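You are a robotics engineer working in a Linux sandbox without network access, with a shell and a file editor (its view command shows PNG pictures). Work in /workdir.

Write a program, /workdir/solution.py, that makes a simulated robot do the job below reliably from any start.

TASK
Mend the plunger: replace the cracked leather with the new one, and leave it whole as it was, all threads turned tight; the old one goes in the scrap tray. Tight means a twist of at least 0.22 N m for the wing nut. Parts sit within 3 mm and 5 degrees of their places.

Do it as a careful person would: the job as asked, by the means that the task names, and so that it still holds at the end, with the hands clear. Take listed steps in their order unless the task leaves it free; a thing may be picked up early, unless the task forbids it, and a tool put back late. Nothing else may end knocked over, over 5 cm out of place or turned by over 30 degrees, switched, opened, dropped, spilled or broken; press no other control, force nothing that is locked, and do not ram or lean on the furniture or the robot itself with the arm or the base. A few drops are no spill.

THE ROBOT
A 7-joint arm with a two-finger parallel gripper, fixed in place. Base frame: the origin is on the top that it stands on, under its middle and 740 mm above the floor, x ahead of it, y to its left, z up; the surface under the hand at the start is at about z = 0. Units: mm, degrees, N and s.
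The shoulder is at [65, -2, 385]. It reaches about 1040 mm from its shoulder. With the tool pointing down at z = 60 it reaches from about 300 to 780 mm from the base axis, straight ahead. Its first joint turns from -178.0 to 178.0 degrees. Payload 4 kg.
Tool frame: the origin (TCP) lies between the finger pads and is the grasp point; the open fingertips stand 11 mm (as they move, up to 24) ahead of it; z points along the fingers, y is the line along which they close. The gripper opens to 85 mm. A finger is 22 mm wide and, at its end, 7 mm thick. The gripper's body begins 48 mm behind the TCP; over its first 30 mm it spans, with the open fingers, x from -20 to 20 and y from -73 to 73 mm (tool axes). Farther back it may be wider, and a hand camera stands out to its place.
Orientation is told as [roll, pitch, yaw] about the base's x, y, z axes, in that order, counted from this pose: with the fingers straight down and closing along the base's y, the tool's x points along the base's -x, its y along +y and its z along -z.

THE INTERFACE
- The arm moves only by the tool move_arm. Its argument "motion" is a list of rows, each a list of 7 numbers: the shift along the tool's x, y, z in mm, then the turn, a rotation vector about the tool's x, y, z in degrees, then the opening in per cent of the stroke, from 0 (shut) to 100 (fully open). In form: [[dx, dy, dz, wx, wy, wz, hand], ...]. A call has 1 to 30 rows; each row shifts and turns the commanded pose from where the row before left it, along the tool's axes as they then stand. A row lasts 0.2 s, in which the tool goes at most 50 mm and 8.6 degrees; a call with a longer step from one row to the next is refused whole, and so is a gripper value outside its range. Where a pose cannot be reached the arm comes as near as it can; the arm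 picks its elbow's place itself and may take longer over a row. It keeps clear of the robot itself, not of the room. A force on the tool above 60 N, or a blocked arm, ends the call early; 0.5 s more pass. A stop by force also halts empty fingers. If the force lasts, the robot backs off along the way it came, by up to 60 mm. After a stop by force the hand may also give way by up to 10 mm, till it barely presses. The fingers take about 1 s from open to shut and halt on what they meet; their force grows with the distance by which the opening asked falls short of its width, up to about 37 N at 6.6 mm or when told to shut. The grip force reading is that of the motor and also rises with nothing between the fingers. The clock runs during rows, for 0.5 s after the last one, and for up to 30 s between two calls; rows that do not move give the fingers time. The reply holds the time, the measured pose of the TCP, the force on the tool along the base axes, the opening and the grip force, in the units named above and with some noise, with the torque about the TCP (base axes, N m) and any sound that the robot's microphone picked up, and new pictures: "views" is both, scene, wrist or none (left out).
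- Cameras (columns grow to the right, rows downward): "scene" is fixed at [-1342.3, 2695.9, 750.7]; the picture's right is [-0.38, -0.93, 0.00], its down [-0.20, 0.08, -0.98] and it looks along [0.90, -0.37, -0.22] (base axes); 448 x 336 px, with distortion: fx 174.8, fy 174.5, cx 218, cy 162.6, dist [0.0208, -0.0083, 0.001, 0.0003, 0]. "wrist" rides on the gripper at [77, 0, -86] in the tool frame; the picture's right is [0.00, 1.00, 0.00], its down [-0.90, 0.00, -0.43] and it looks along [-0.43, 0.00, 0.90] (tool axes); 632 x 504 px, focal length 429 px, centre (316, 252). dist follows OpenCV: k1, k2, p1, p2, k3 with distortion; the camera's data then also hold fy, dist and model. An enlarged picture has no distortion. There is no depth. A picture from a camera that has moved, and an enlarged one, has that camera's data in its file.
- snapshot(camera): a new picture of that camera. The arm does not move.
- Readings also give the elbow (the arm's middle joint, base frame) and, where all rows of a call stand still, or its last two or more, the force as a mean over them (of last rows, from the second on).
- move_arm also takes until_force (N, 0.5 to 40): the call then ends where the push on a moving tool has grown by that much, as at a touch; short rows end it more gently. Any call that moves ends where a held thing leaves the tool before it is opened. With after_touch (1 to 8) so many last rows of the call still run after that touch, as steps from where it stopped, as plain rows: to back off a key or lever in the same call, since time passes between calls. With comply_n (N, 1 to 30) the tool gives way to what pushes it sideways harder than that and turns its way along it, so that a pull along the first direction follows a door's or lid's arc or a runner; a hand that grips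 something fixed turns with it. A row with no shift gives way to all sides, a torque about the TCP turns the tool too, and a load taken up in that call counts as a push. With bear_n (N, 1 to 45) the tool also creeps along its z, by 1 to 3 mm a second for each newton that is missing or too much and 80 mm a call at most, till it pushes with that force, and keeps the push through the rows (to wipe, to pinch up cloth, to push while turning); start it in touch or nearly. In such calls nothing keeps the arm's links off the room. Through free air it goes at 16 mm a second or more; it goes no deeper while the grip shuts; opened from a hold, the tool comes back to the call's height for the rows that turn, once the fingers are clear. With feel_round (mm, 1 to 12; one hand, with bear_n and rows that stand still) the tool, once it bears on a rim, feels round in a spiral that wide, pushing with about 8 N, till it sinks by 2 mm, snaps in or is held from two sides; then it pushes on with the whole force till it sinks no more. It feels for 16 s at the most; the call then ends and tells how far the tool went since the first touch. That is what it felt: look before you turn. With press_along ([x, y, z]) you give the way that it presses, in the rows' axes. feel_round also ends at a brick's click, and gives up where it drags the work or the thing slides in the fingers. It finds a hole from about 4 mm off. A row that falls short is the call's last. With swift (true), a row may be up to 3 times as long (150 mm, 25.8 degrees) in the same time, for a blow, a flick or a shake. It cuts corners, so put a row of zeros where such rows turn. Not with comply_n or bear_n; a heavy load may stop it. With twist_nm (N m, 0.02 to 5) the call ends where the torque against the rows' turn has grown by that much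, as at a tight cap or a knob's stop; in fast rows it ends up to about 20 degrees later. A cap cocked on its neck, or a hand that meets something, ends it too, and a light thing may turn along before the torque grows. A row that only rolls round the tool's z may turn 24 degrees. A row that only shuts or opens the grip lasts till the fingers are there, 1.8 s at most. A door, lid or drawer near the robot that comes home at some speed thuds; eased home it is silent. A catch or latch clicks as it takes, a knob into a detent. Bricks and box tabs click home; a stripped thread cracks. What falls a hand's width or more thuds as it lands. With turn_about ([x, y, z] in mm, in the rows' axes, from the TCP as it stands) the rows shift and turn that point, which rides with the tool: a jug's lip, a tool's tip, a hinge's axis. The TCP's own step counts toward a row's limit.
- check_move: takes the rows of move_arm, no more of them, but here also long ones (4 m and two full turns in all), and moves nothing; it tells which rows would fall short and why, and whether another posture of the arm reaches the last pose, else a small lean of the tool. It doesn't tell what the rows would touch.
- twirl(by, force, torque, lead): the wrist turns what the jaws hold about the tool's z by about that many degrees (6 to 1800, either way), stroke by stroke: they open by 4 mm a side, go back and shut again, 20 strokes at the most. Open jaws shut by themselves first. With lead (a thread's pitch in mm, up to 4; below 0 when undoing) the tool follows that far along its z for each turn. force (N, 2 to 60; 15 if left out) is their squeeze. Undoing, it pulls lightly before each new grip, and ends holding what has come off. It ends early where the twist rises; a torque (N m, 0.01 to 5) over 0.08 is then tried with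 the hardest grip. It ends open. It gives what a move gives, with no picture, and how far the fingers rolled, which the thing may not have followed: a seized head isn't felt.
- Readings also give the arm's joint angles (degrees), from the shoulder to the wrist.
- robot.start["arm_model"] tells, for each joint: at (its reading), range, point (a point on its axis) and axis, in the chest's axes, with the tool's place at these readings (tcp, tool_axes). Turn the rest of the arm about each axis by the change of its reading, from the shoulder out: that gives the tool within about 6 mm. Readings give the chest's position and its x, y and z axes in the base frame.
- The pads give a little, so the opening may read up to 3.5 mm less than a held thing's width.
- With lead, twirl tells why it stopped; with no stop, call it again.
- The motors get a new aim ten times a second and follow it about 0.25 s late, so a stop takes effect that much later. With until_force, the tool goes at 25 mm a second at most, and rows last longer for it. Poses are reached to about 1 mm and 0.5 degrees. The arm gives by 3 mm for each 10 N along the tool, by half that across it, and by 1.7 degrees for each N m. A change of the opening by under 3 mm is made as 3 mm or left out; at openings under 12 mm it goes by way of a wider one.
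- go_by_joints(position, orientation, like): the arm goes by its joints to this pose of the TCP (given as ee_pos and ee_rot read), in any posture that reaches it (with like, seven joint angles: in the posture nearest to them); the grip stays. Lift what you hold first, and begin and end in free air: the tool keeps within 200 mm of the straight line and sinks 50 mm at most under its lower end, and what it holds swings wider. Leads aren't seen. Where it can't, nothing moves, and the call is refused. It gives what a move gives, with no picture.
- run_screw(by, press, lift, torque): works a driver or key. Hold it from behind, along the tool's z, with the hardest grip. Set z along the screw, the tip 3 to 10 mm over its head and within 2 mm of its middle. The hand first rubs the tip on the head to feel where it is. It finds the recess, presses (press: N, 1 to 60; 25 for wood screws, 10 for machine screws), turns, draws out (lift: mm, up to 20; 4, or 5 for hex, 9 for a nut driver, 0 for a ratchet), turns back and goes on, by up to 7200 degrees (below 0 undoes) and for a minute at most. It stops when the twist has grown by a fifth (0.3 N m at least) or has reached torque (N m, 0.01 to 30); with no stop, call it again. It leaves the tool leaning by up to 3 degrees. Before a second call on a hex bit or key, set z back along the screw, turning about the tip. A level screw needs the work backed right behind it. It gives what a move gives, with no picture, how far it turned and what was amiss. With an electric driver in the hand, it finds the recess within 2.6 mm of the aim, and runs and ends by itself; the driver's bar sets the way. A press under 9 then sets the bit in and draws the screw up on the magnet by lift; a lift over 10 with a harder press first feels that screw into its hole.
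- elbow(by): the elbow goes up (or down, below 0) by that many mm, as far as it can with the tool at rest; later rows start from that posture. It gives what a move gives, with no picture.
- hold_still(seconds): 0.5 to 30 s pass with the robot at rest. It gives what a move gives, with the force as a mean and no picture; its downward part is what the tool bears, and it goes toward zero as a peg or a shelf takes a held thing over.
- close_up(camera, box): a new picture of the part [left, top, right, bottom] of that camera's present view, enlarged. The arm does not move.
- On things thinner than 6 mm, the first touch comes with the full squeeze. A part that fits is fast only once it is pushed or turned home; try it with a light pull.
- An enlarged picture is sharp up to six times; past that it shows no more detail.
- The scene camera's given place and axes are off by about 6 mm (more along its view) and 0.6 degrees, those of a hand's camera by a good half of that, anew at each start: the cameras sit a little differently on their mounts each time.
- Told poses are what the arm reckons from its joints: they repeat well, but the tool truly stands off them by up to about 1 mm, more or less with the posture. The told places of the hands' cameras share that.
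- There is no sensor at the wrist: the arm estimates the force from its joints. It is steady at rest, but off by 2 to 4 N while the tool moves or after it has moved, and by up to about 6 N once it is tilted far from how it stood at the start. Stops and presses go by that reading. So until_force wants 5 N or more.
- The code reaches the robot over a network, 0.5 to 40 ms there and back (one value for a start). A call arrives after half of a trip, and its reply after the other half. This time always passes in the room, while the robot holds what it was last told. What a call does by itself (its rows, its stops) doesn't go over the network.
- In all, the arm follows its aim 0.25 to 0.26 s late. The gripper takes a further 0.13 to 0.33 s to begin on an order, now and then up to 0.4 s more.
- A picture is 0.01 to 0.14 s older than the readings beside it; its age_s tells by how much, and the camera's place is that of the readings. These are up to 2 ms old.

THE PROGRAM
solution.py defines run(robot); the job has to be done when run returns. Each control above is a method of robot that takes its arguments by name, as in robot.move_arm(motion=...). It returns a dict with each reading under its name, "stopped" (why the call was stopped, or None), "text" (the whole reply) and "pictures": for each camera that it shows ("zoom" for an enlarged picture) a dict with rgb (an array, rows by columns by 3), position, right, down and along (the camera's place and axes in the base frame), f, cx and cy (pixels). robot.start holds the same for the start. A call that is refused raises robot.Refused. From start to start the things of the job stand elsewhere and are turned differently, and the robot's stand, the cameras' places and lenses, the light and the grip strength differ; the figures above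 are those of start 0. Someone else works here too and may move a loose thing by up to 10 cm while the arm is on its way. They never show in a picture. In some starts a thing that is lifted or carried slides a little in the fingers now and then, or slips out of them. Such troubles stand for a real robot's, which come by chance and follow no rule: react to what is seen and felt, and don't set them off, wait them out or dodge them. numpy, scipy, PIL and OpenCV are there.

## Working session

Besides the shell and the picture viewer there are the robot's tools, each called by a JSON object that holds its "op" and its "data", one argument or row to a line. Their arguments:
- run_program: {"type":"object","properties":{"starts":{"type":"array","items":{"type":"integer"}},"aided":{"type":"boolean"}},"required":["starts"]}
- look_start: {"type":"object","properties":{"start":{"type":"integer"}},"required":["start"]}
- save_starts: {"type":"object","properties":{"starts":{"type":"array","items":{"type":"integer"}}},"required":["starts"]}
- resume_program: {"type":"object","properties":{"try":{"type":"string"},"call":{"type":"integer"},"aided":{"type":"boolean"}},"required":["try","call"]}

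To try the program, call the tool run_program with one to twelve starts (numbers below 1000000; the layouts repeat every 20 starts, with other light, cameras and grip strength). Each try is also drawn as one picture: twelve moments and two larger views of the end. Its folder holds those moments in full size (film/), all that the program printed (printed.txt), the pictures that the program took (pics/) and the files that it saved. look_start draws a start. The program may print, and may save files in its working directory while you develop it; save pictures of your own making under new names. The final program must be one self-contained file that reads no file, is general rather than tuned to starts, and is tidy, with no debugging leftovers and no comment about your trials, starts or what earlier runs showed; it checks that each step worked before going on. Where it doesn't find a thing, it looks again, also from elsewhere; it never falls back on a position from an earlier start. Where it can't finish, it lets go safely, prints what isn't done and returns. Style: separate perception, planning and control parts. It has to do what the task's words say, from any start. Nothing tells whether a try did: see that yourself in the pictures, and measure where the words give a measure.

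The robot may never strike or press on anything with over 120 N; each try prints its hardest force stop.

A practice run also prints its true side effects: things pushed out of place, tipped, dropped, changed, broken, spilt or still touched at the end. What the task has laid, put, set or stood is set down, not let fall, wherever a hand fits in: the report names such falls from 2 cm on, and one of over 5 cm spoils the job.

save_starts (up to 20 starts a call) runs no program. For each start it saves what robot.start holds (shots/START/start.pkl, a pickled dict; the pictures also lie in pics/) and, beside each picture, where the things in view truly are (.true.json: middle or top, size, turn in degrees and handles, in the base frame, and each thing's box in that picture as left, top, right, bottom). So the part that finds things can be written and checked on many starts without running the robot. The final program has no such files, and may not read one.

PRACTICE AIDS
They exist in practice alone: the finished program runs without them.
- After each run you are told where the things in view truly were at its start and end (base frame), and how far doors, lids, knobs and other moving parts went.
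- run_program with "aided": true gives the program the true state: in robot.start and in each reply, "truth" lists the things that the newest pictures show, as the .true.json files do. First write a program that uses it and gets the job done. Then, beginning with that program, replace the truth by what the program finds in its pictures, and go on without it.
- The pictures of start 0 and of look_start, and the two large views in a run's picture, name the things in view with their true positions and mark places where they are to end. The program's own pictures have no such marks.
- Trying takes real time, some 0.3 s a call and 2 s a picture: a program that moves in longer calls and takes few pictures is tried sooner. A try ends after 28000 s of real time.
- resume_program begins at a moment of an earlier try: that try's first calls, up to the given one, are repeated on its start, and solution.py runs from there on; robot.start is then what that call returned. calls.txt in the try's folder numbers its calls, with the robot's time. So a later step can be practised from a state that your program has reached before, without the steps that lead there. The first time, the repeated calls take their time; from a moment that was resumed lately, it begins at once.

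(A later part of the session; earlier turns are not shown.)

View /workdir/dev/m0.png

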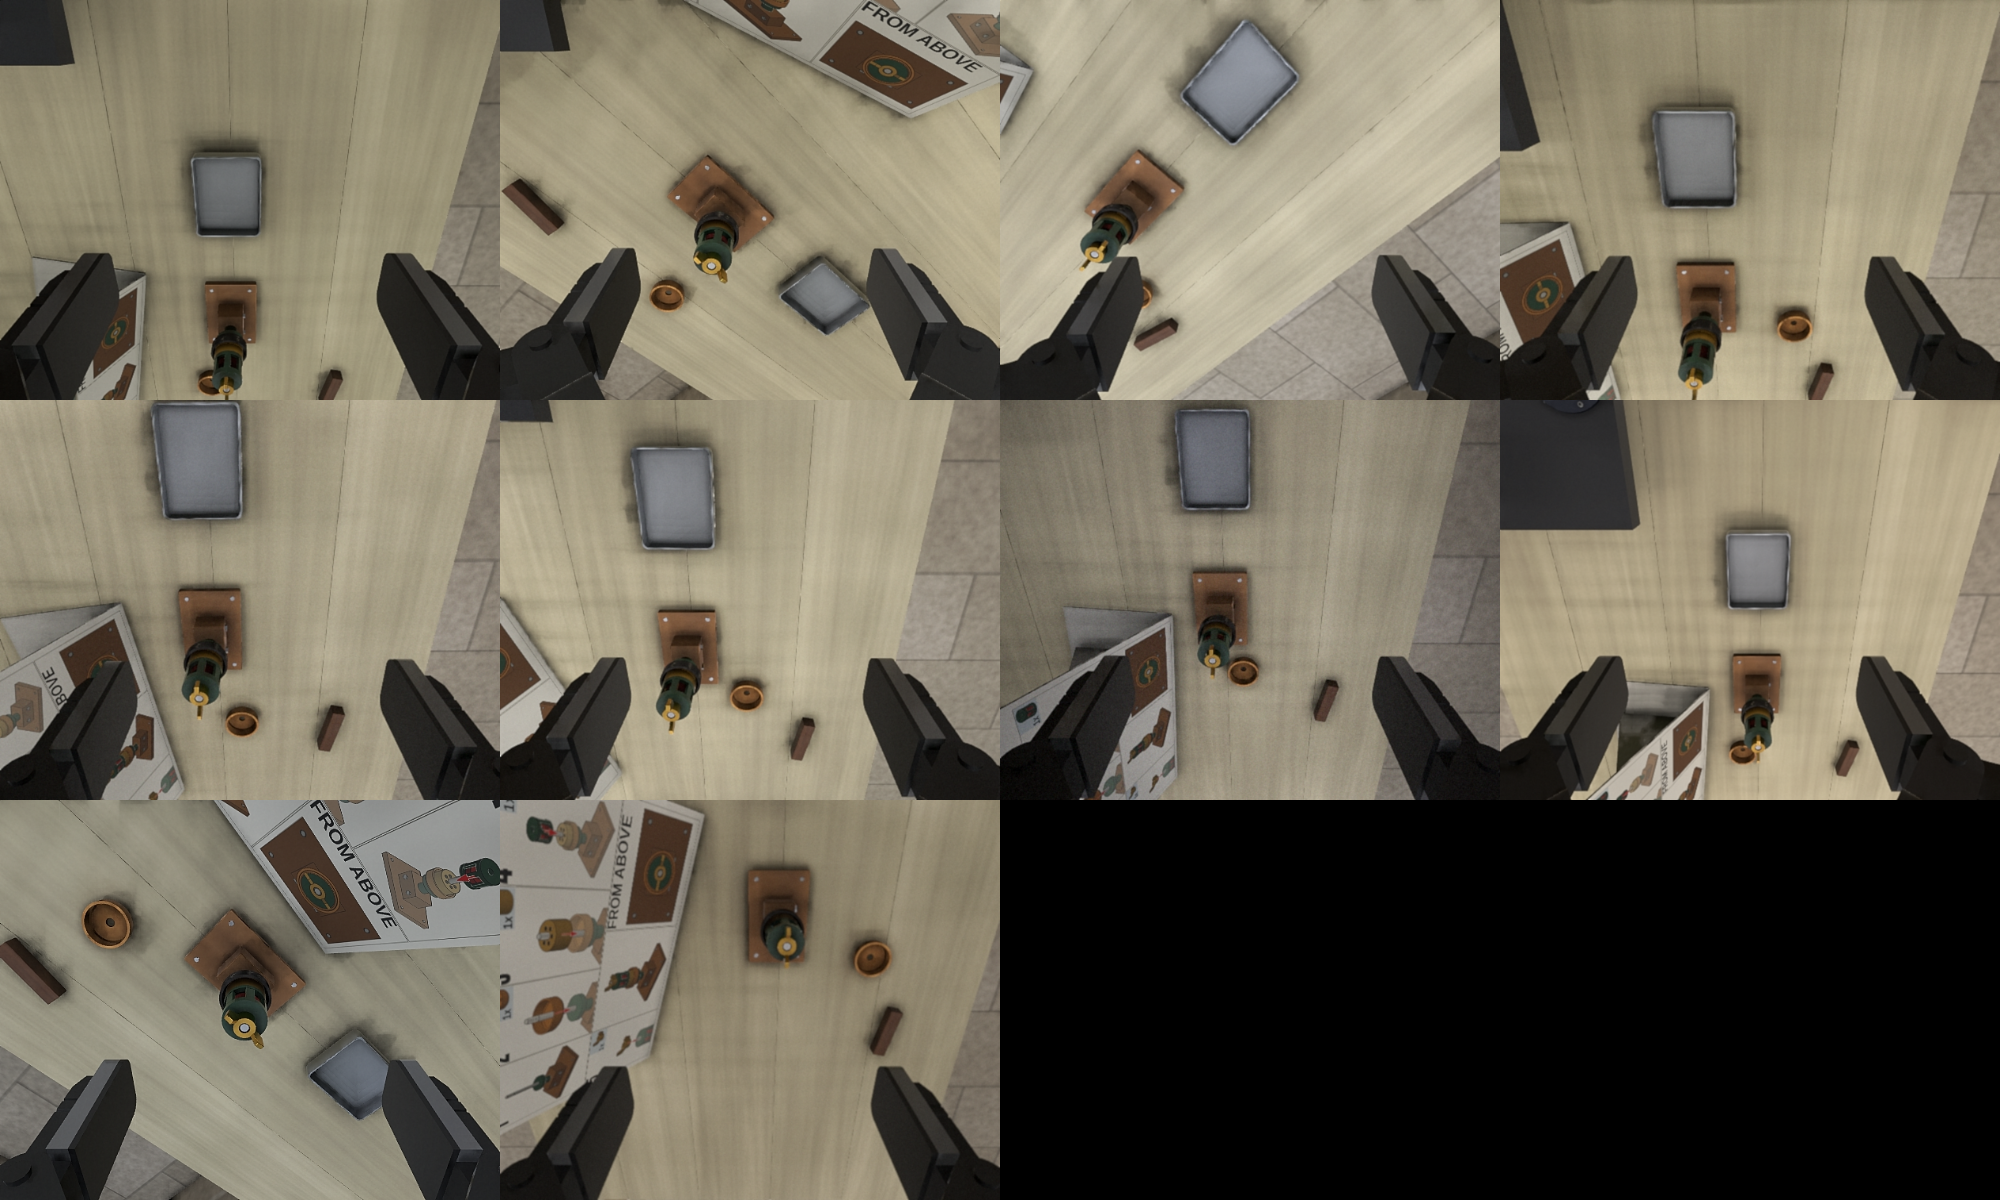

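View /workdir/dev/m1.png

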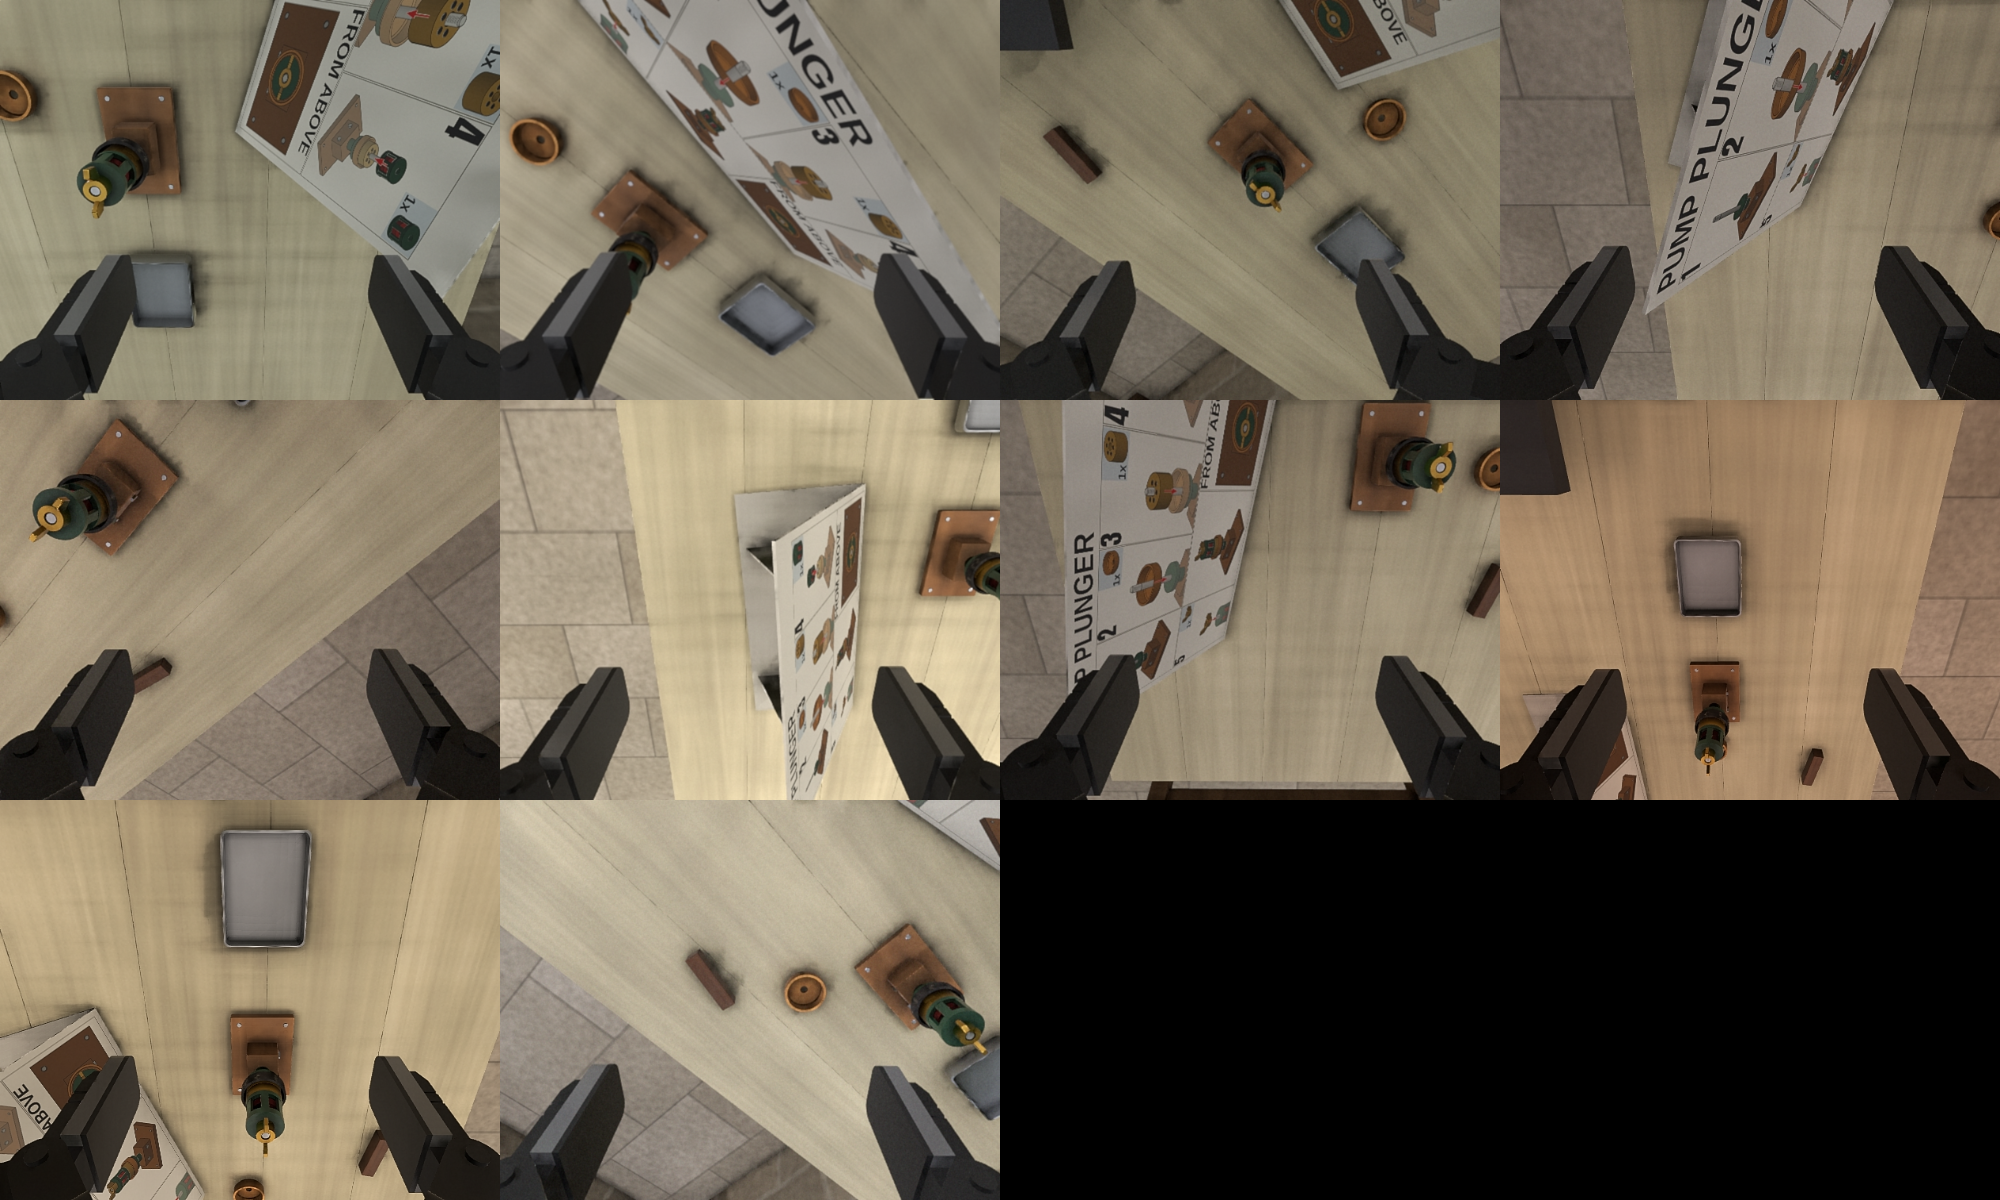

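```bash
cd /workdir; cat > dev/lib.py <<'EOF'
import numpy as np, cv2, json
from scipy.spatial.transform import Rotation as Rot
DOWN=np.diag([-1.,1.,-1.])
CAM=np.array([77.,0,-86.])
def rot_of(rpy): return Rot.from_euler('xyz',rpy,degrees=True).as_matrix()@DOWN
def rpy_of(R): return Rot.from_matrix(R@DOWN).as_euler('xyz',degrees=True)
class Arm:
    def __init__(s,robot):
        s.r=robot; s.last=robot.start
        s.p=np.array(s.last['ee_pos'],float); s.R=rot_of(s.last['ee_rot']); s.g=min(100,s.last['finger_gap']/.85)
    def sync(s):
        s.p=np.array(s.last['ee_pos'],float); s.R=rot_of(s.last['ee_rot'])
    def rows(s,p,R,g,step=40,turn=8):
        rv=Rot.from_matrix(s.R.T@R).as_rotvec(degrees=True)
        n=int(max(1,np.ceil(np.linalg.norm(p-s.p)/step),np.ceil(np.linalg.norm(rv)/turn)))
        out=[];Rc=s.R.copy();d=(p-s.p)/n;dR=Rot.from_rotvec(rv/n,degrees=True).as_matrix()
        for i in range(n):
            out.append([*map(float,Rc.T@d),*map(float,rv/n),float(g)]);Rc=Rc@dR
        return out
    def go(s,p=None,R=None,g=None,step=40,turn=8,hold=0,**kw):
        p=s.p if p is None else np.array(p,float);R=s.R if R is None else R;g=s.g if g is None else g
        rows=s.rows(p,R,g,step,turn)+[[0,0,0,0,0,0,float(g)]]*hold
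        for i in range(0,len(rows),30):
            s.last=s.r.move_arm(motion=rows[i:i+30],**kw)
            if s.last['stopped']: break
        s.g=g
        if s.last['stopped'] or kw.get('bear_n') or kw.get('comply_n'): s.sync()
        else: s.p,s.R=p,R
        return s.last
    def show(s,tag=''):
        l=s.last
        print(tag,'t',l['t'],'pos',l['ee_pos'],'rot',l['ee_rot'],'F',l['ft_force'],'M',l['moment'],'gap',l['finger_gap'],'gf',l['gripper_force'],'stop',l['stopped'],[x for x in l['text'].split('\n') if x.split(':')[0] not in ('t','ee_pos','ee_rot','ft_force','moment','finger_gap','gripper_force','elbow','chest position','chest axes','pictures','truth')])
    def look(s,target,az,elev,dist):
        """camera at dist from the target, looking along azimuth az, elev degrees below level"""
        R=Rot.from_euler('z',az,degrees=True).as_matrix()@Rot.from_euler('y',-(64.4-elev),degrees=True).as_matrix()@DOWN
        along=R@np.array([-.4324,0,.9016])
        return np.array(target)-along*dist-R@CAM,R
def truth(rep): 
    t=rep['truth']
    t=t['things'] if isinstance(t,dict) else t
    return {x['name']:x for x in t}
EOF
cat > dev/mk.sh <<'EOF'
#!/bin/bash
cat /workdir/dev/lib.py "$1" > /workdir/solution.py
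EOF
chmod +x dev/mk.sh
cat > dev/e1.py <<'EOF'
def run(robot):
    a=Arm(robot)
    print(robot.start.get('truth'))
    P=np.array([450,280,0.])
    # leaflet
    p,R=a.look([480,19,133],-108,35,400)
    print(p)
    a.go([415,300,450],rot_of([0,0,-108]));a.show()
    a.go(p,R);a.show()
    robot.snapshot(camera='wrist')
    for box in ([0,0,316,252],[316,0,632,252],[158,126,474,378]):
        robot.close_up(camera='wrist',box=box)
    a.go([415,300,450],rot_of([0,0,0]));a.show()
    for el in (80,45,20):
        p,R=a.look(P+[0,0,110],0,el,260)
        a.go(p,R);a.show()
        robot.snapshot(camera='wrist')
        robot.close_up(camera='wrist',box=[158,126,474,378])
    a.go([415,300,350],rot_of([0,0,0]));a.show()
    p,R=a.look([513,434,10],0,60,220)
    a.go(p,R);a.show()
    robot.snapshot(camera='wrist')
    r=robot.close_up(camera='wrist',box=[216,172,416,332])
    print(r['text']); print({k:v for k,v in r['pictures']['zoom'].items() if k!='rgb'}, r['pictures']['zoom']['rgb'].shape)
EOF
dev/mk.sh dev/e1.py
```

```text
(no output)
```

{"op": "run_program", "data": {
  "starts": [9],
  "aided": true
}}

```text
start 9: the program ran to its end; ended at 20 s after 20 calls; force stops 0; side effects: none; picture: runs/003_start9/film.png
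truly, at the start (base frame, mm): new leather middle [513.0, 434.0, 10.0], turned -55.0 degrees; brass ring middle [450.0, 280.0, 93.0], turned 180.0 degrees; valve cage middle [450.0, 280.0, 125.0], turned 180.0 degrees; wing nut middle [450.0, 280.0, 155.0], turned 180.0 degrees; cracked leather middle [450.0, 280.0, 85.0], turned 180.0 degrees; leaflet middle [480.0, 19.0, 133.0], turned 162.0 degrees
truly, at the end (base frame, mm): new leather middle [513.0, 434.0, 10.0], turned -55.0 degrees; press block middle [650.0, 480.0, 11.0], turned 168.0 degrees; leaflet middle [480.0, 19.0, 133.0], turned 162.0 degrees
w': 180.0, 'tilt': 0, 'foot_top_z': [75.0, 94.0]}, {'name': 'leaflet', 'centre': [480.0, 19.0, 133.0], 'size': [420.0, 193.0, 265.0], 'yaw': 162.0, 'tilt': 0, 'foot_top_z': [0.0, 265.0]}]
[547.49656859 226.73307797 325.16303689]
 t 3.3 pos [414.6, 300.5, 449.3] rot [-0.1, 0.1, -107.9] F [-0.1, -0.7, 1.0] M [0.15, -0.04, -0.12] gap 85.2 gf 0.0 stop None ['joint angles: [38.2, 21.1, -2.8, 72.4, 0.9, 86.5, 31.2]', "joints allow a turn about the tool's z of: [250.0, -190.0]"]
 t 4.8 pos [548.0, 227.2, 324.3] rot [-0.2, -29.3, -108.0] F [0.1, 0.8, 0.4] M [-0.21, 0.16, -0.16] gap 85.2 gf 0.1 stop None ['joint angles: [35.8, 53.7, 3.8, 43.4, 15.3, 105.8, 40.2]', "joints allow a turn about the tool's z of: [240.0, -150.0]"]
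 t 8.2 pos [415.1, 300.5, 448.9] rot [0.0, -0.1, 0.2] F [1.0, -0.9, 0.3] M [0.08, 0.18, -0.04] gap 85.2 gf 0.1 stop None ['joint angles: [23.3, 23.3, -27.0, 71.8, 10.4, 87.1, 131.2]', "joints allow a turn about the tool's z of: [330.0, -50.0]"]
 t 9.7 pos [455.8, 281.0, 261.5] rot [0.0, 15.6, -0.2] F [-1.1, 0.8, 1.3] M [-0.14, -0.06, -0.15] gap 85.2 gf 0.1 stop None ['joint angles: [17.3, 43.5, -24.3, 75.6, 7.3, 76.4, 140.0]', "joints allow a turn about the tool's z of: [360.0, -70.0]"]
 t 11.4 pos [367.1, 280.3, 238.3] rot [-0.1, -19.4, -0.1] F [0.8, -0.8, 2.3] M [0.24, 0.31, -0.24] gap 85.2 gf 0.0 stop None ['joint angles: [51.8, 21.3, -2.5, 120.3, 33.4, 31.1, 98.1]', "joints allow a turn about the tool's z of: [360.0, -110.0]"]
 t 13.6 pos [320.8, 280.4, 190.1] rot [-0.1, -44.4, 0.0] F [0.5, -0.8, 3.0] M [0.07, 0.37, 0.11] gap 85.2 gf 0.2 stop None ['joint angles: [103.7, 39.3, 31.1, 138.0, 93.5, 24.6, 7.8]', "joints allow a turn about the tool's z of: [180.0, -170.0]"]
 t 17.4 pos [414.6, 300.2, 348.4] rot [-0.1, 0.0, 0.3] F [0.3, -0.7, -0.2] M [-0.09, 0.25, 0.02] gap 85.2 gf 0.0 stop None ['joint angles: [28.0, 25.3, -18.3, 86.2, 8.3, 69.9, 132.8]', "joints allow a turn about the tool's z of: [360.0, -90.0]"]
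 t 20.1 pos [486.2, 433.2, 120.8] rot [-0.1, -4.3, 0.0] F [0.9, -0.2, -0.5] M [0.15, 0.02, -0.21] gap 85.2 gf 0.0 stop None ['joint angles: [41.0, 56.2, -12.0, 72.7, 17.2, 50.2, 121.6]', "joints allow a turn about the tool's z of: [350.0, -70.0]"]
3.15 times; it has an f, cx and cy of its own
{'position': array([403.7, 433.1, 202.2]), 'right': array([ 5.0e-04,  1.0e+00, -3.1e-03]), 'down': array([0.8688, 0.0011, 0.4953]), 'along': array([ 0.4953, -0.0029, -0.8688]), 'f': 1352.3, 'cx': 316.0, 'cy': 252.0, 'age_s': 0.021} (504, 632, 3)
```

```bash
cd /workdir; ls runs/003_start9 runs/003_start9/pics runs/003_start9/film; cat runs/003_start9/calls.txt | cut -c1-200; cat > dev/mont.py <<'EOF'
import sys,cv2,numpy as np
out=sys.argv[1];cols=int(sys.argv[2]);fs=sys.argv[3:]
ims=[]
for f in fs:
    i=cv2.imread(f); i=cv2.resize(i,(632,504)) if i.shape[:2]!=(504,632) else i
    cv2.putText(i,'/'.join(f.split('/')[-3:]),(4,14),0,.45,(0,255,255),1);ims.append(i)
while len(ims)%cols: ims.append(np.zeros_like(ims[0]))
cv2.imwrite(out,np.vstack([np.hstack(ims[i:i+cols]) for i in range(0,len(ims),cols)]))
EOF
python3 dev/mont.py dev/m.png 3 $(ls runs/003_start9/pics/*.png | grep -v 000_)
```

```text
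runs/003_start9:
calls.txt
film
film.png
pics
printed.txt
solution.py

runs/003_start9/film:
00_0s.png
01_0s.png
02_8s.png
03_8s.png
04_8s.png
05_14s.png
06_14s.png
07_20s.png
08_20s.png
09_20s.png
10_20s.png
11_20s.png

runs/003_start9/pics:
000_scene.json
000_scene.png
000_wrist.json
000_wrist.png
003_wrist.json
003_wrist.png
004_zoom.json
004_zoom.png
005_zoom.json
005_zoom.png
006_zoom.json
006_zoom.png
010_wrist.json
010_wrist.png
011_zoom.json
011_zoom.png
013_wrist.json
013_wrist.png
014_zoom.json
014_zoom.png
017_wrist.json
017_wrist.png
018_zoom.json
018_zoom.png
022_wrist.json
022_wrist.png
023_zoom.json
023_zoom.png
1 3.3 s move_arm
2 4.8 s move_arm
3 4.8 s snapshot
4 4.9 s close_up
5 4.9 s close_up
6 4.9 s close_up
7 8.2 s move_arm
8 9.7 s move_arm
9 9.7 s snapshot
10 9.8 s close_up
11 11.4 s move_arm
12 11.4 s snapshot
13 11.4 s close_up
14 13.6 s move_arm
15 13.7 s snapshot
16 13.7 s close_up
17 17.4 s move_arm
18 20.1 s move_arm
19 20.1 s snapshot
20 20.1 s close_up
```

View /workdir/dev/m.png

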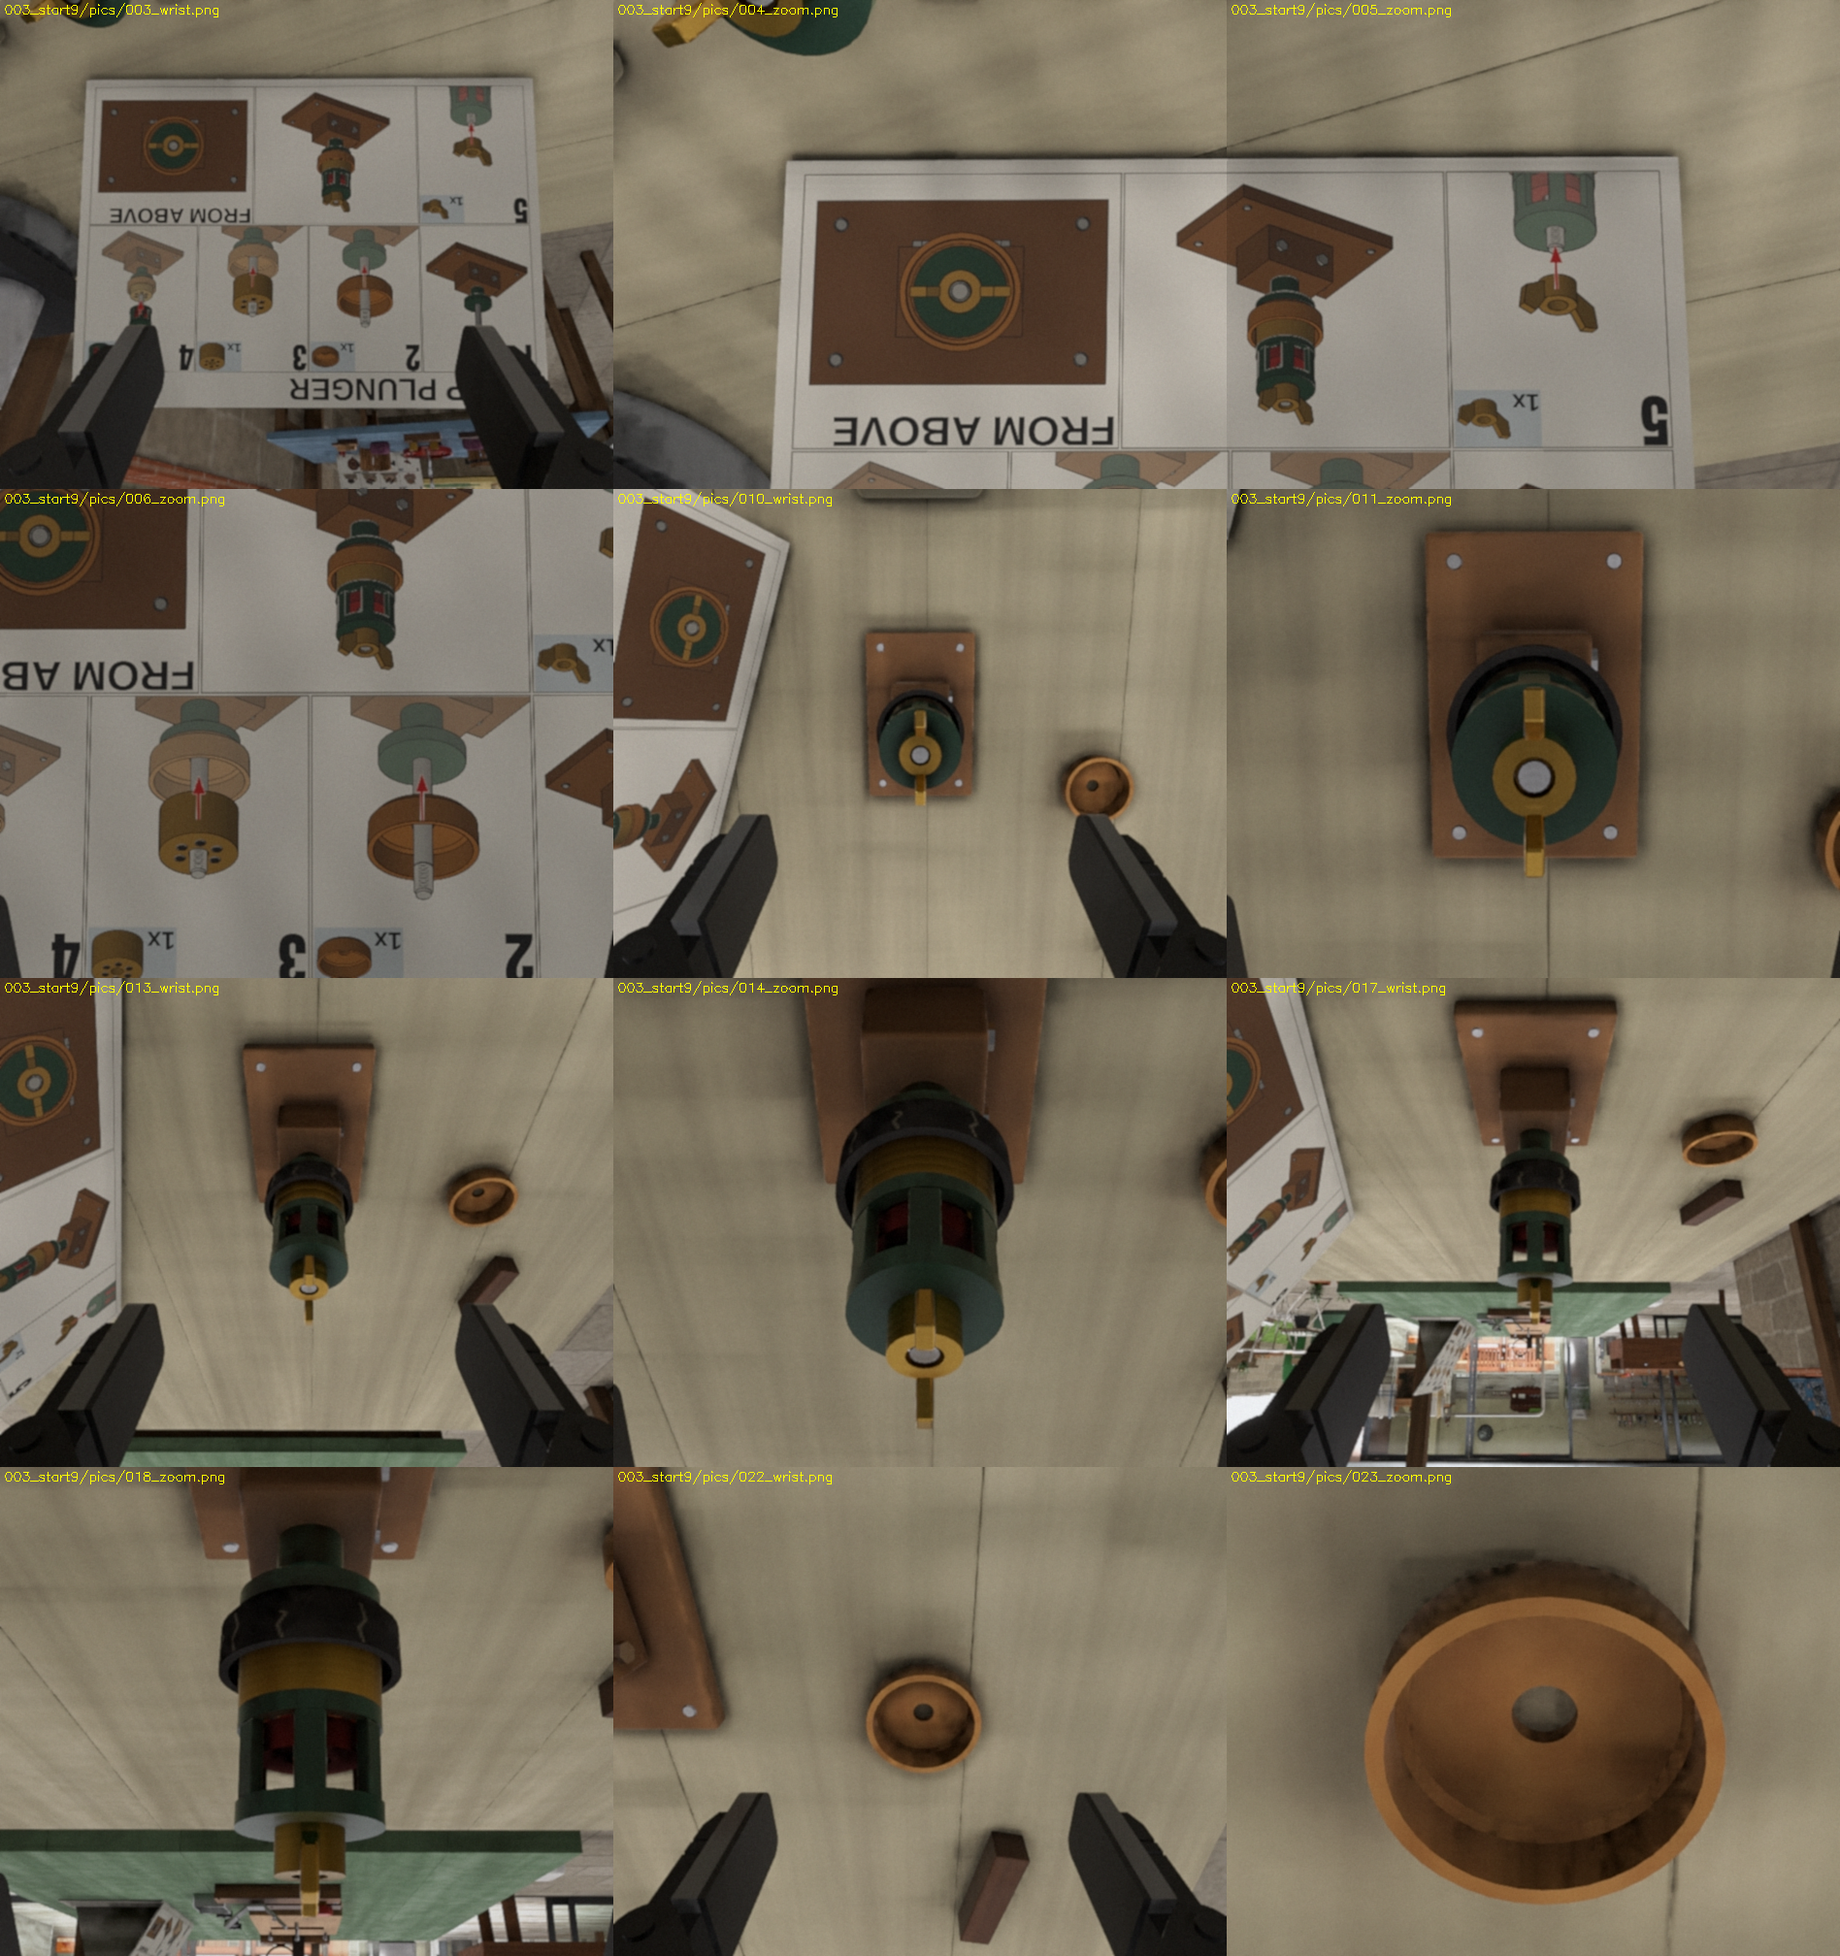

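View /workdir/runs/003_start9/film.png

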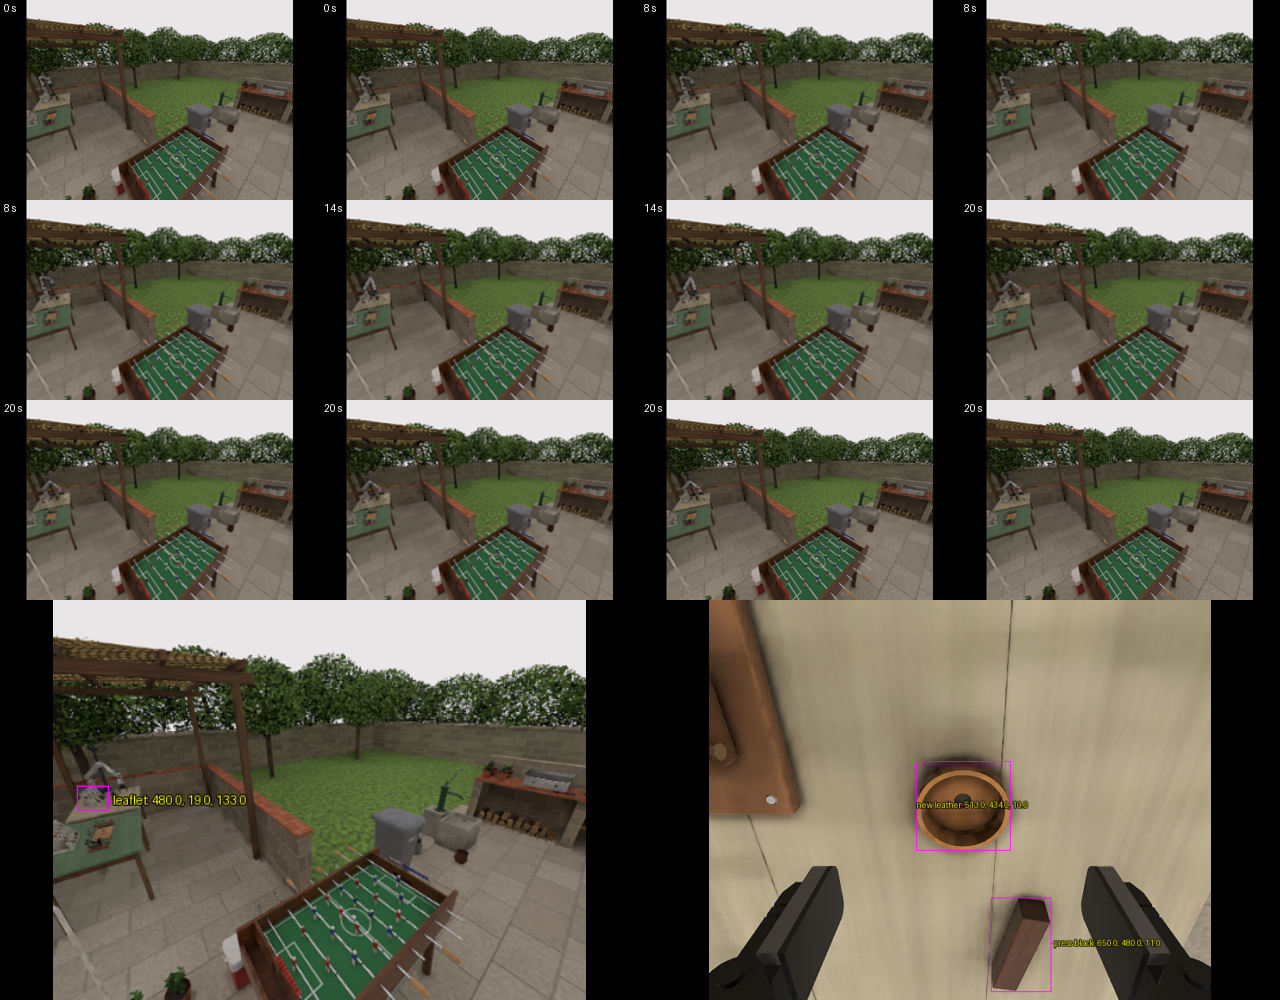

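```bash
cd /workdir; cat > dev/e2.py <<'EOF'
def tr(robot,names=('wing nut',)):
    r=robot.snapshot(camera='wrist'); t=truth(r)
    print('   truth',[(n,t[n]['centre'],t[n]['yaw'],t[n]['tilt']) for n in names if n in t])
def run(robot):
    a=Arm(robot)
    P=np.array([450,280,0.])
    Y=lambda y: rot_of([0,0,y])
    a.go(P+[0,0,260],Y(-90));a.go(P+[0,0,260],Y(-180),60);a.show()
    a.go(P+[0,0,169],step=15,hold=2);a.show()
    tr(robot)
    a.go(g=0,hold=5);a.show('grip')
    tr(robot)
    for k in range(12):
        a.go(a.p+[0,0,0.06],Y(-180+15*(k+1)),turn=8,hold=2);a.show('turn')
    tr(robot)
    for s in range(3):
        a.go(g=75,hold=2);a.go(R=Y(-90),turn=20);a.go(R=Y(-180),turn=20);a.go(g=0,hold=5);a.show('grip')
        for k in range(2):
            a.go(a.p+[0,0,0.375],Y(-180+90*(k+1)),turn=8,hold=2);a.show('turn')
        tr(robot)
EOF
dev/mk.sh dev/e2.py
```

```text
(no output)
```

{"op": "run_program", "data": {
  "starts": [9],
  "aided": true
}}

```text
start 9: the program ran to its end; ended at 72 s after 40 calls; force stops 0; side effects: plunger nut is still touched; picture: runs/004_start9/film.png
truly, at the start (base frame, mm): new leather middle [513.0, 434.0, 10.0], turned -55.0 degrees; brass ring middle [450.0, 280.0, 93.0], turned 180.0 degrees; valve cage middle [450.0, 280.0, 125.0], turned 180.0 degrees; wing nut middle [450.0, 280.0, 155.0], turned 180.0 degrees; cracked leather middle [450.0, 280.0, 85.0], turned 180.0 degrees; leaflet middle [480.0, 19.0, 133.0], turned 162.0 degrees
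truly, at the end (base frame, mm): new leather middle [513.0, 434.0, 10.0], turned -55.0 degrees; brass ring middle [450.0, 280.0, 93.0], turned -180.0 degrees; valve cage middle [450.0, 280.0, 125.0], turned -180.0 degrees; wing nut middle [450.0, 280.0, 158.0], turned 163.0 degrees; cracked leather middle [450.0, 280.0, 85.0], turned -180.0 degrees; leaflet middle [480.0, 19.0, 133.0], turned 162.0 degrees; press block middle [650.0, 480.0, 11.0], turned 168.0 degrees
.0, -260.0]"]
turn t 38.4 pos [450.1, 280.5, 169.3] rot [0.2, 0.1, -90.2] F [-1.0, -0.7, -0.5] M [0.06, 0.03, 0.09] gap 20.4 gf 42.0 stop None ['mean force: [-0.91, -0.6, -0.35]', 'joint angles: [65.6, 47.5, 49.3, 99.4, -43.6, 54.1, 91.4]', "joints allow a turn about the tool's z of: [290.0, -170.0]"]
turn t 41.7 pos [449.8, 280.2, 169.6] rot [0.1, 0.0, 0.1] F [-2.5, -1.8, 0.4] M [-0.08, 0.18, -0.25] gap 20.4 gf 42.1 stop None ['mean force: [-2.33, -1.62, 0.57]', 'joint angles: [50.6, 40.7, 23.6, 98.7, -21.8, 45.2, 163.6]', "joints allow a turn about the tool's z of: [360.0, -80.0]"]
   truth [('wing nut', [450.0, 280.0, 156.0], 161.0, 0)]
grip t 50.1 pos [450.3, 280.2, 168.7] rot [0.1, 0.1, -180.0] F [1.8, 1.6, 1.0] M [-0.33, 0.32, -0.19] gap 20.4 gf 42.3 stop None ['mean force: [1.74, 1.54, 0.97]', 'joint angles: [77.2, 67.7, 83.2, 99.7, -68.9, 79.9, 19.3]', "joints allow a turn about the tool's z of: [200.0, -260.0]"]
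turn t 53.4 pos [450.0, 280.4, 169.1] rot [0.2, 0.1, -90.0] F [-0.4, -0.3, -0.7] M [0.09, 0.05, -0.02] gap 20.4 gf 41.8 stop None ['mean force: [-0.47, -0.03, -0.75]', 'joint angles: [74.5, 58.7, 70.8, 99.8, -60.2, 68.4, 104.1]', "joints allow a turn about the tool's z of: [290.0, -170.0]"]
turn t 56.7 pos [450.0, 280.2, 169.3] rot [-0.1, 0.0, -0.1] F [-1.2, -2.6, 1.5] M [0.16, 0.12, -0.16] gap 20.4 gf 42.1 stop None ['mean force: [-0.55, -1.69, 1.5]', 'joint angles: [60.5, 44.3, 40.0, 99.0, -35.6, 50.2, 175.0]', "joints allow a turn about the tool's z of: [360.0, -80.0]"]
   truth [('wing nut', [450.0, 280.0, 157.0], -18.0, 0)]
grip t 65.2 pos [449.9, 280.3, 169.4] rot [0.2, 0.0, 179.8] F [-0.9, -2.4, 0.4] M [-0.06, -0.01, -0.14] gap 20.4 gf 42.7 stop None ['mean force: [-0.44, -1.51, 0.09]', 'joint angles: [77.4, 69.0, 84.7, 99.5, -69.7, 81.7, 19.5]', "joints allow a turn about the tool's z of: [200.0, -260.0]"]
turn t 68.5 pos [450.2, 280.0, 169.8] rot [-0.1, -0.2, -90.2] F [-2.4, -3.6, 3.4] M [0.06, 0.14, -0.11] gap 20.4 gf 41.2 stop None ['mean force: [-2.26, -3.38, 3.41]', 'joint angles: [75.1, 60.6, 73.5, 99.3, -61.8, 71.2, 104.8]', "joints allow a turn about the tool's z of: [290.0, -170.0]"]
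turn t 71.8 pos [450.4, 280.1, 170.0] rot [0.0, 0.1, 0.1] F [-0.5, -0.1, 3.1] M [-0.41, 0.06, -0.14] gap 20.4 gf 41.7 stop None ['mean force: [-0.75, -0.19, 3.14]', 'joint angles: [60.3, 44.2, 39.8, 98.8, -35.5, 50.3, 175.2]', "joints allow a turn about the tool's z of: [360.0, -80.0]"]
   truth [('wing nut', [450.0, 280.0, 158.0], 163.0, 0)]
```

```bash
cd /workdir; cut -c1-260 runs/004_start9/printed.txt | sed "s/'joint angles: /J/; s/joints allow.*//"; python3 dev/mont.py dev/m.png 3 $(ls runs/004_start9/pics/*wrist.png | grep -v 000_|head -3)
```

```text
 t 5.8 pos [450.3, 280.4, 259.4] rot [-0.2, 0.0, -179.9] F [-0.6, -0.5, 0.7] M [0.06, 0.2, 0.12] gap 51.1 gf 0.1 stop None [J[49.7, 32.2, 22.0, 93.1, -13.9, 57.3, -23.2]', "
 t 8.2 pos [449.9, 280.7, 169.0] rot [-0.1, 0.0, -179.9] F [0.8, -0.3, -0.2] M [0.03, 0.37, 0.09] gap 51.1 gf 0.1 stop None ['mean force: [0.54, -0.32, -0.57]', J[48.4, 40.3, 19.9, 98.5, -18.6, 44.4, -19.3]', "
   truth [('wing nut', [450.0, 280.0, 155.0], 180.0, 0)]
grip t 10.7 pos [449.9, 280.2, 169.2] rot [-0.1, 0.0, -179.9] F [0.7, -1.8, -0.4] M [-0.05, 0.33, 0.0] gap 20.9 gf 42.2 stop None ['mean force: [0.5, -1.09, -0.1]', J[48.3, 40.2, 20.0, 98.6, -18.5, 44.4, -19.3]', "
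   truth [('wing nut', [450.0, 280.0, 155.0], 180.0, 0)]
turn t 12.0 pos [450.4, 280.4, 169.2] rot [0.2, -0.1, -165.5] F [0.0, -4.1, 2.2] M [0.26, 0.23, -0.37] gap 20.4 gf 41.7 stop None ['mean force: [0.12, -3.75, 1.97]', J[45.9, 40.0, 16.0, 98.1, -14.6, 44.1, -8.4]', "
turn t 13.3 pos [450.4, 280.5, 169.1] rot [0.1, 0.2, -150.6] F [0.0, -1.0, 1.4] M [0.03, 0.18, -0.25] gap 20.9 gf 41.6 stop None ['mean force: [0.26, -1.14, 0.93]', J[43.2, 39.5, 11.7, 98.4, -10.7, 42.9, 3.1]', "
turn t 14.6 pos [450.3, 280.5, 169.2] rot [0.1, 0.2, -134.9] F [-2.5, -0.3, 1.9] M [0.01, 0.06, 0.09] gap 20.9 gf 41.9 stop None ['mean force: [-2.05, -0.14, 1.82]', J[40.3, 39.3, 7.2, 98.3, -6.6, 42.5, 15.2]', "
turn t 15.9 pos [450.2, 280.6, 169.3] rot [0.2, 0.2, -120.3] F [-0.7, -0.1, 1.0] M [0.1, 0.15, -0.17] gap 20.4 gf 42.1 stop None ['mean force: [-0.81, -0.11, 0.87]', J[37.5, 39.3, 2.9, 98.2, -2.7, 42.3, 26.5]', "
turn t 17.3 pos [450.1, 280.6, 169.3] rot [0.2, 0.2, -105.1] F [0.5, -0.7, 0.6] M [-0.02, 0.28, -0.07] gap 20.4 gf 42.0 stop None ['mean force: [0.21, -0.65, 0.67]', J[35.4, 39.3, -0.2, 98.1, 0.2, 42.3, 39.2]', "
turn t 18.6 pos [450.0, 280.6, 169.4] rot [0.2, 0.2, -89.8] F [0.5, 0.1, 1.2] M [-0.21, 0.35, 0.02] gap 20.4 gf 41.7 stop None ['mean force: [0.51, -0.01, 1.35]', J[32.5, 39.5, -4.6, 98.0, 4.3, 42.4, 50.8]', "
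turn t 19.9 pos [449.9, 280.6, 169.5] rot [0.2, 0.1, -75.2] F [0.5, 0.0, -0.3] M [0.06, 0.14, -0.23] gap 20.4 gf 42.1 stop None ['mean force: [0.52, -0.07, -0.35]', J[29.8, 39.8, -8.9, 97.9, 8.3, 42.7, 62.1]', "
turn t 21.2 pos [449.8, 280.6, 169.5] rot [0.2, 0.1, -59.9] F [-0.8, -0.8, 0.1] M [0.04, 0.03, -0.14] gap 20.4 gf 42.2 stop None ['mean force: [-0.99, -0.65, 0.18]', J[27.0, 40.3, -13.3, 97.8, 12.4, 43.1, 73.8]', "
turn t 22.5 pos [449.9, 280.6, 169.3] rot [0.2, 0.1, -45.0] F [0.5, 0.1, 0.6] M [-0.12, 0.11, -0.17] gap 20.4 gf 41.3 stop None ['mean force: [0.45, 0.18, 0.82]', J[24.3, 40.9, -17.5, 97.7, 16.4, 43.7, 85.3]', "
turn t 23.8 pos [449.9, 280.5, 169.3] rot [0.3, 0.0, -30.2] F [-0.2, 0.0, 0.7] M [-0.26, 0.23, -0.04] gap 20.4 gf 42.0 stop None ['mean force: [-0.09, 0.0, 0.65]', J[21.6, 41.6, -21.7, 97.6, 20.4, 44.4, 96.8]', "
turn t 25.1 pos [449.9, 280.5, 169.4] rot [0.1, 0.1, -15.0] F [0.9, -0.8, -0.1] M [0.01, 0.37, 0.02] gap 20.4 gf 42.2 stop None ['mean force: [0.79, -0.85, -0.15]', J[19.8, 42.4, -24.9, 97.2, 23.2, 45.6, 109.6]', "
turn t 26.4 pos [449.9, 280.4, 169.5] rot [0.0, 0.2, 0.2] F [-2.7, -4.5, 2.6] M [0.27, 0.19, -0.05] gap 20.4 gf 41.4 stop None ['mean force: [-2.91, -4.48, 2.7]', J[17.3, 43.4, -29.1, 97.0, 27.1, 46.8, 121.5]', "
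   truth [('wing nut', [450.0, 280.0, 156.0], -19.0, 0)]
grip t 35.1 pos [450.4, 280.2, 168.9] rot [0.0, 0.2, 179.8] F [0.3, -1.2, 1.5] M [-0.07, -0.02, 0.0] gap 20.4 gf 41.8 stop None ['mean force: [0.11, -0.72, 1.27]', J[73.6, 57.1, 68.1, 99.6, -58.1, 66.3, 12.5]', "
turn t 38.4 pos [450.1, 280.5, 169.3] rot [0.2, 0.1, -90.2] F [-1.0, -0.7, -0.5] M [0.06, 0.03, 0.09] gap 20.4 gf 42.0 stop None ['mean force: [-0.91, -0.6, -0.35]', J[65.6, 47.5, 49.3, 99.4, -43.6, 54.1, 91.4]', "
turn t 41.7 pos [449.8, 280.2, 169.6] rot [0.1, 0.0, 0.1] F [-2.5, -1.8, 0.4] M [-0.08, 0.18, -0.25] gap 20.4 gf 42.1 stop None ['mean force: [-2.33, -1.62, 0.57]', J[50.6, 40.7, 23.6, 98.7, -21.8, 45.2, 163.6]', "
   truth [('wing nut', [450.0, 280.0, 156.0], 161.0, 0)]
grip t 50.1 pos [450.3, 280.2, 168.7] rot [0.1, 0.1, -180.0] F [1.8, 1.6, 1.0] M [-0.33, 0.32, -0.19] gap 20.4 gf 42.3 stop None ['mean force: [1.74, 1.54, 0.97]', J[77.2, 67.7, 83.2, 99.7, -68.9, 79.9, 19.3]', "
turn t 53.4 pos [450.0, 280.4, 169.1] rot [0.2, 0.1, -90.0] F [-0.4, -0.3, -0.7] M [0.09, 0.05, -0.02] gap 20.4 gf 41.8 stop None ['mean force: [-0.47, -0.03, -0.75]', J[74.5, 58.7, 70.8, 99.8, -60.2, 68.4, 104.1]', "
turn t 56.7 pos [450.0, 280.2, 169.3] rot [-0.1, 0.0, -0.1] F [-1.2, -2.6, 1.5] M [0.16, 0.12, -0.16] gap 20.4 gf 42.1 stop None ['mean force: [-0.55, -1.69, 1.5]', J[60.5, 44.3, 40.0, 99.0, -35.6, 50.2, 175.0]', "
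   truth [('wing nut', [450.0, 280.0, 157.0], -18.0, 0)]
grip t 65.2 pos [449.9, 280.3, 169.4] rot [0.2, 0.0, 179.8] F [-0.9, -2.4, 0.4] M [-0.06, -0.01, -0.14] gap 20.4 gf 42.7 stop None ['mean force: [-0.44, -1.51, 0.09]', J[77.4, 69.0, 84.7, 99.5, -69.7, 81.7, 19.5]', "
turn t 68.5 pos [450.2, 280.0, 169.8] rot [-0.1, -0.2, -90.2] F [-2.4, -3.6, 3.4] M [0.06, 0.14, -0.11] gap 20.4 gf 41.2 stop None ['mean force: [-2.26, -3.38, 3.41]', J[75.1, 60.6, 73.5, 99.3, -61.8, 71.2, 104.8]', "
turn t 71.8 pos [450.4, 280.1, 170.0] rot [0.0, 0.1, 0.1] F [-0.5, -0.1, 3.1] M [-0.41, 0.06, -0.14] gap 20.4 gf 41.7 stop None ['mean force: [-0.75, -0.19, 3.14]', J[60.3, 44.2, 39.8, 98.8, -35.5, 50.3, 175.2]', "
   truth [('wing nut', [450.0, 280.0, 158.0], 163.0, 0)]
```

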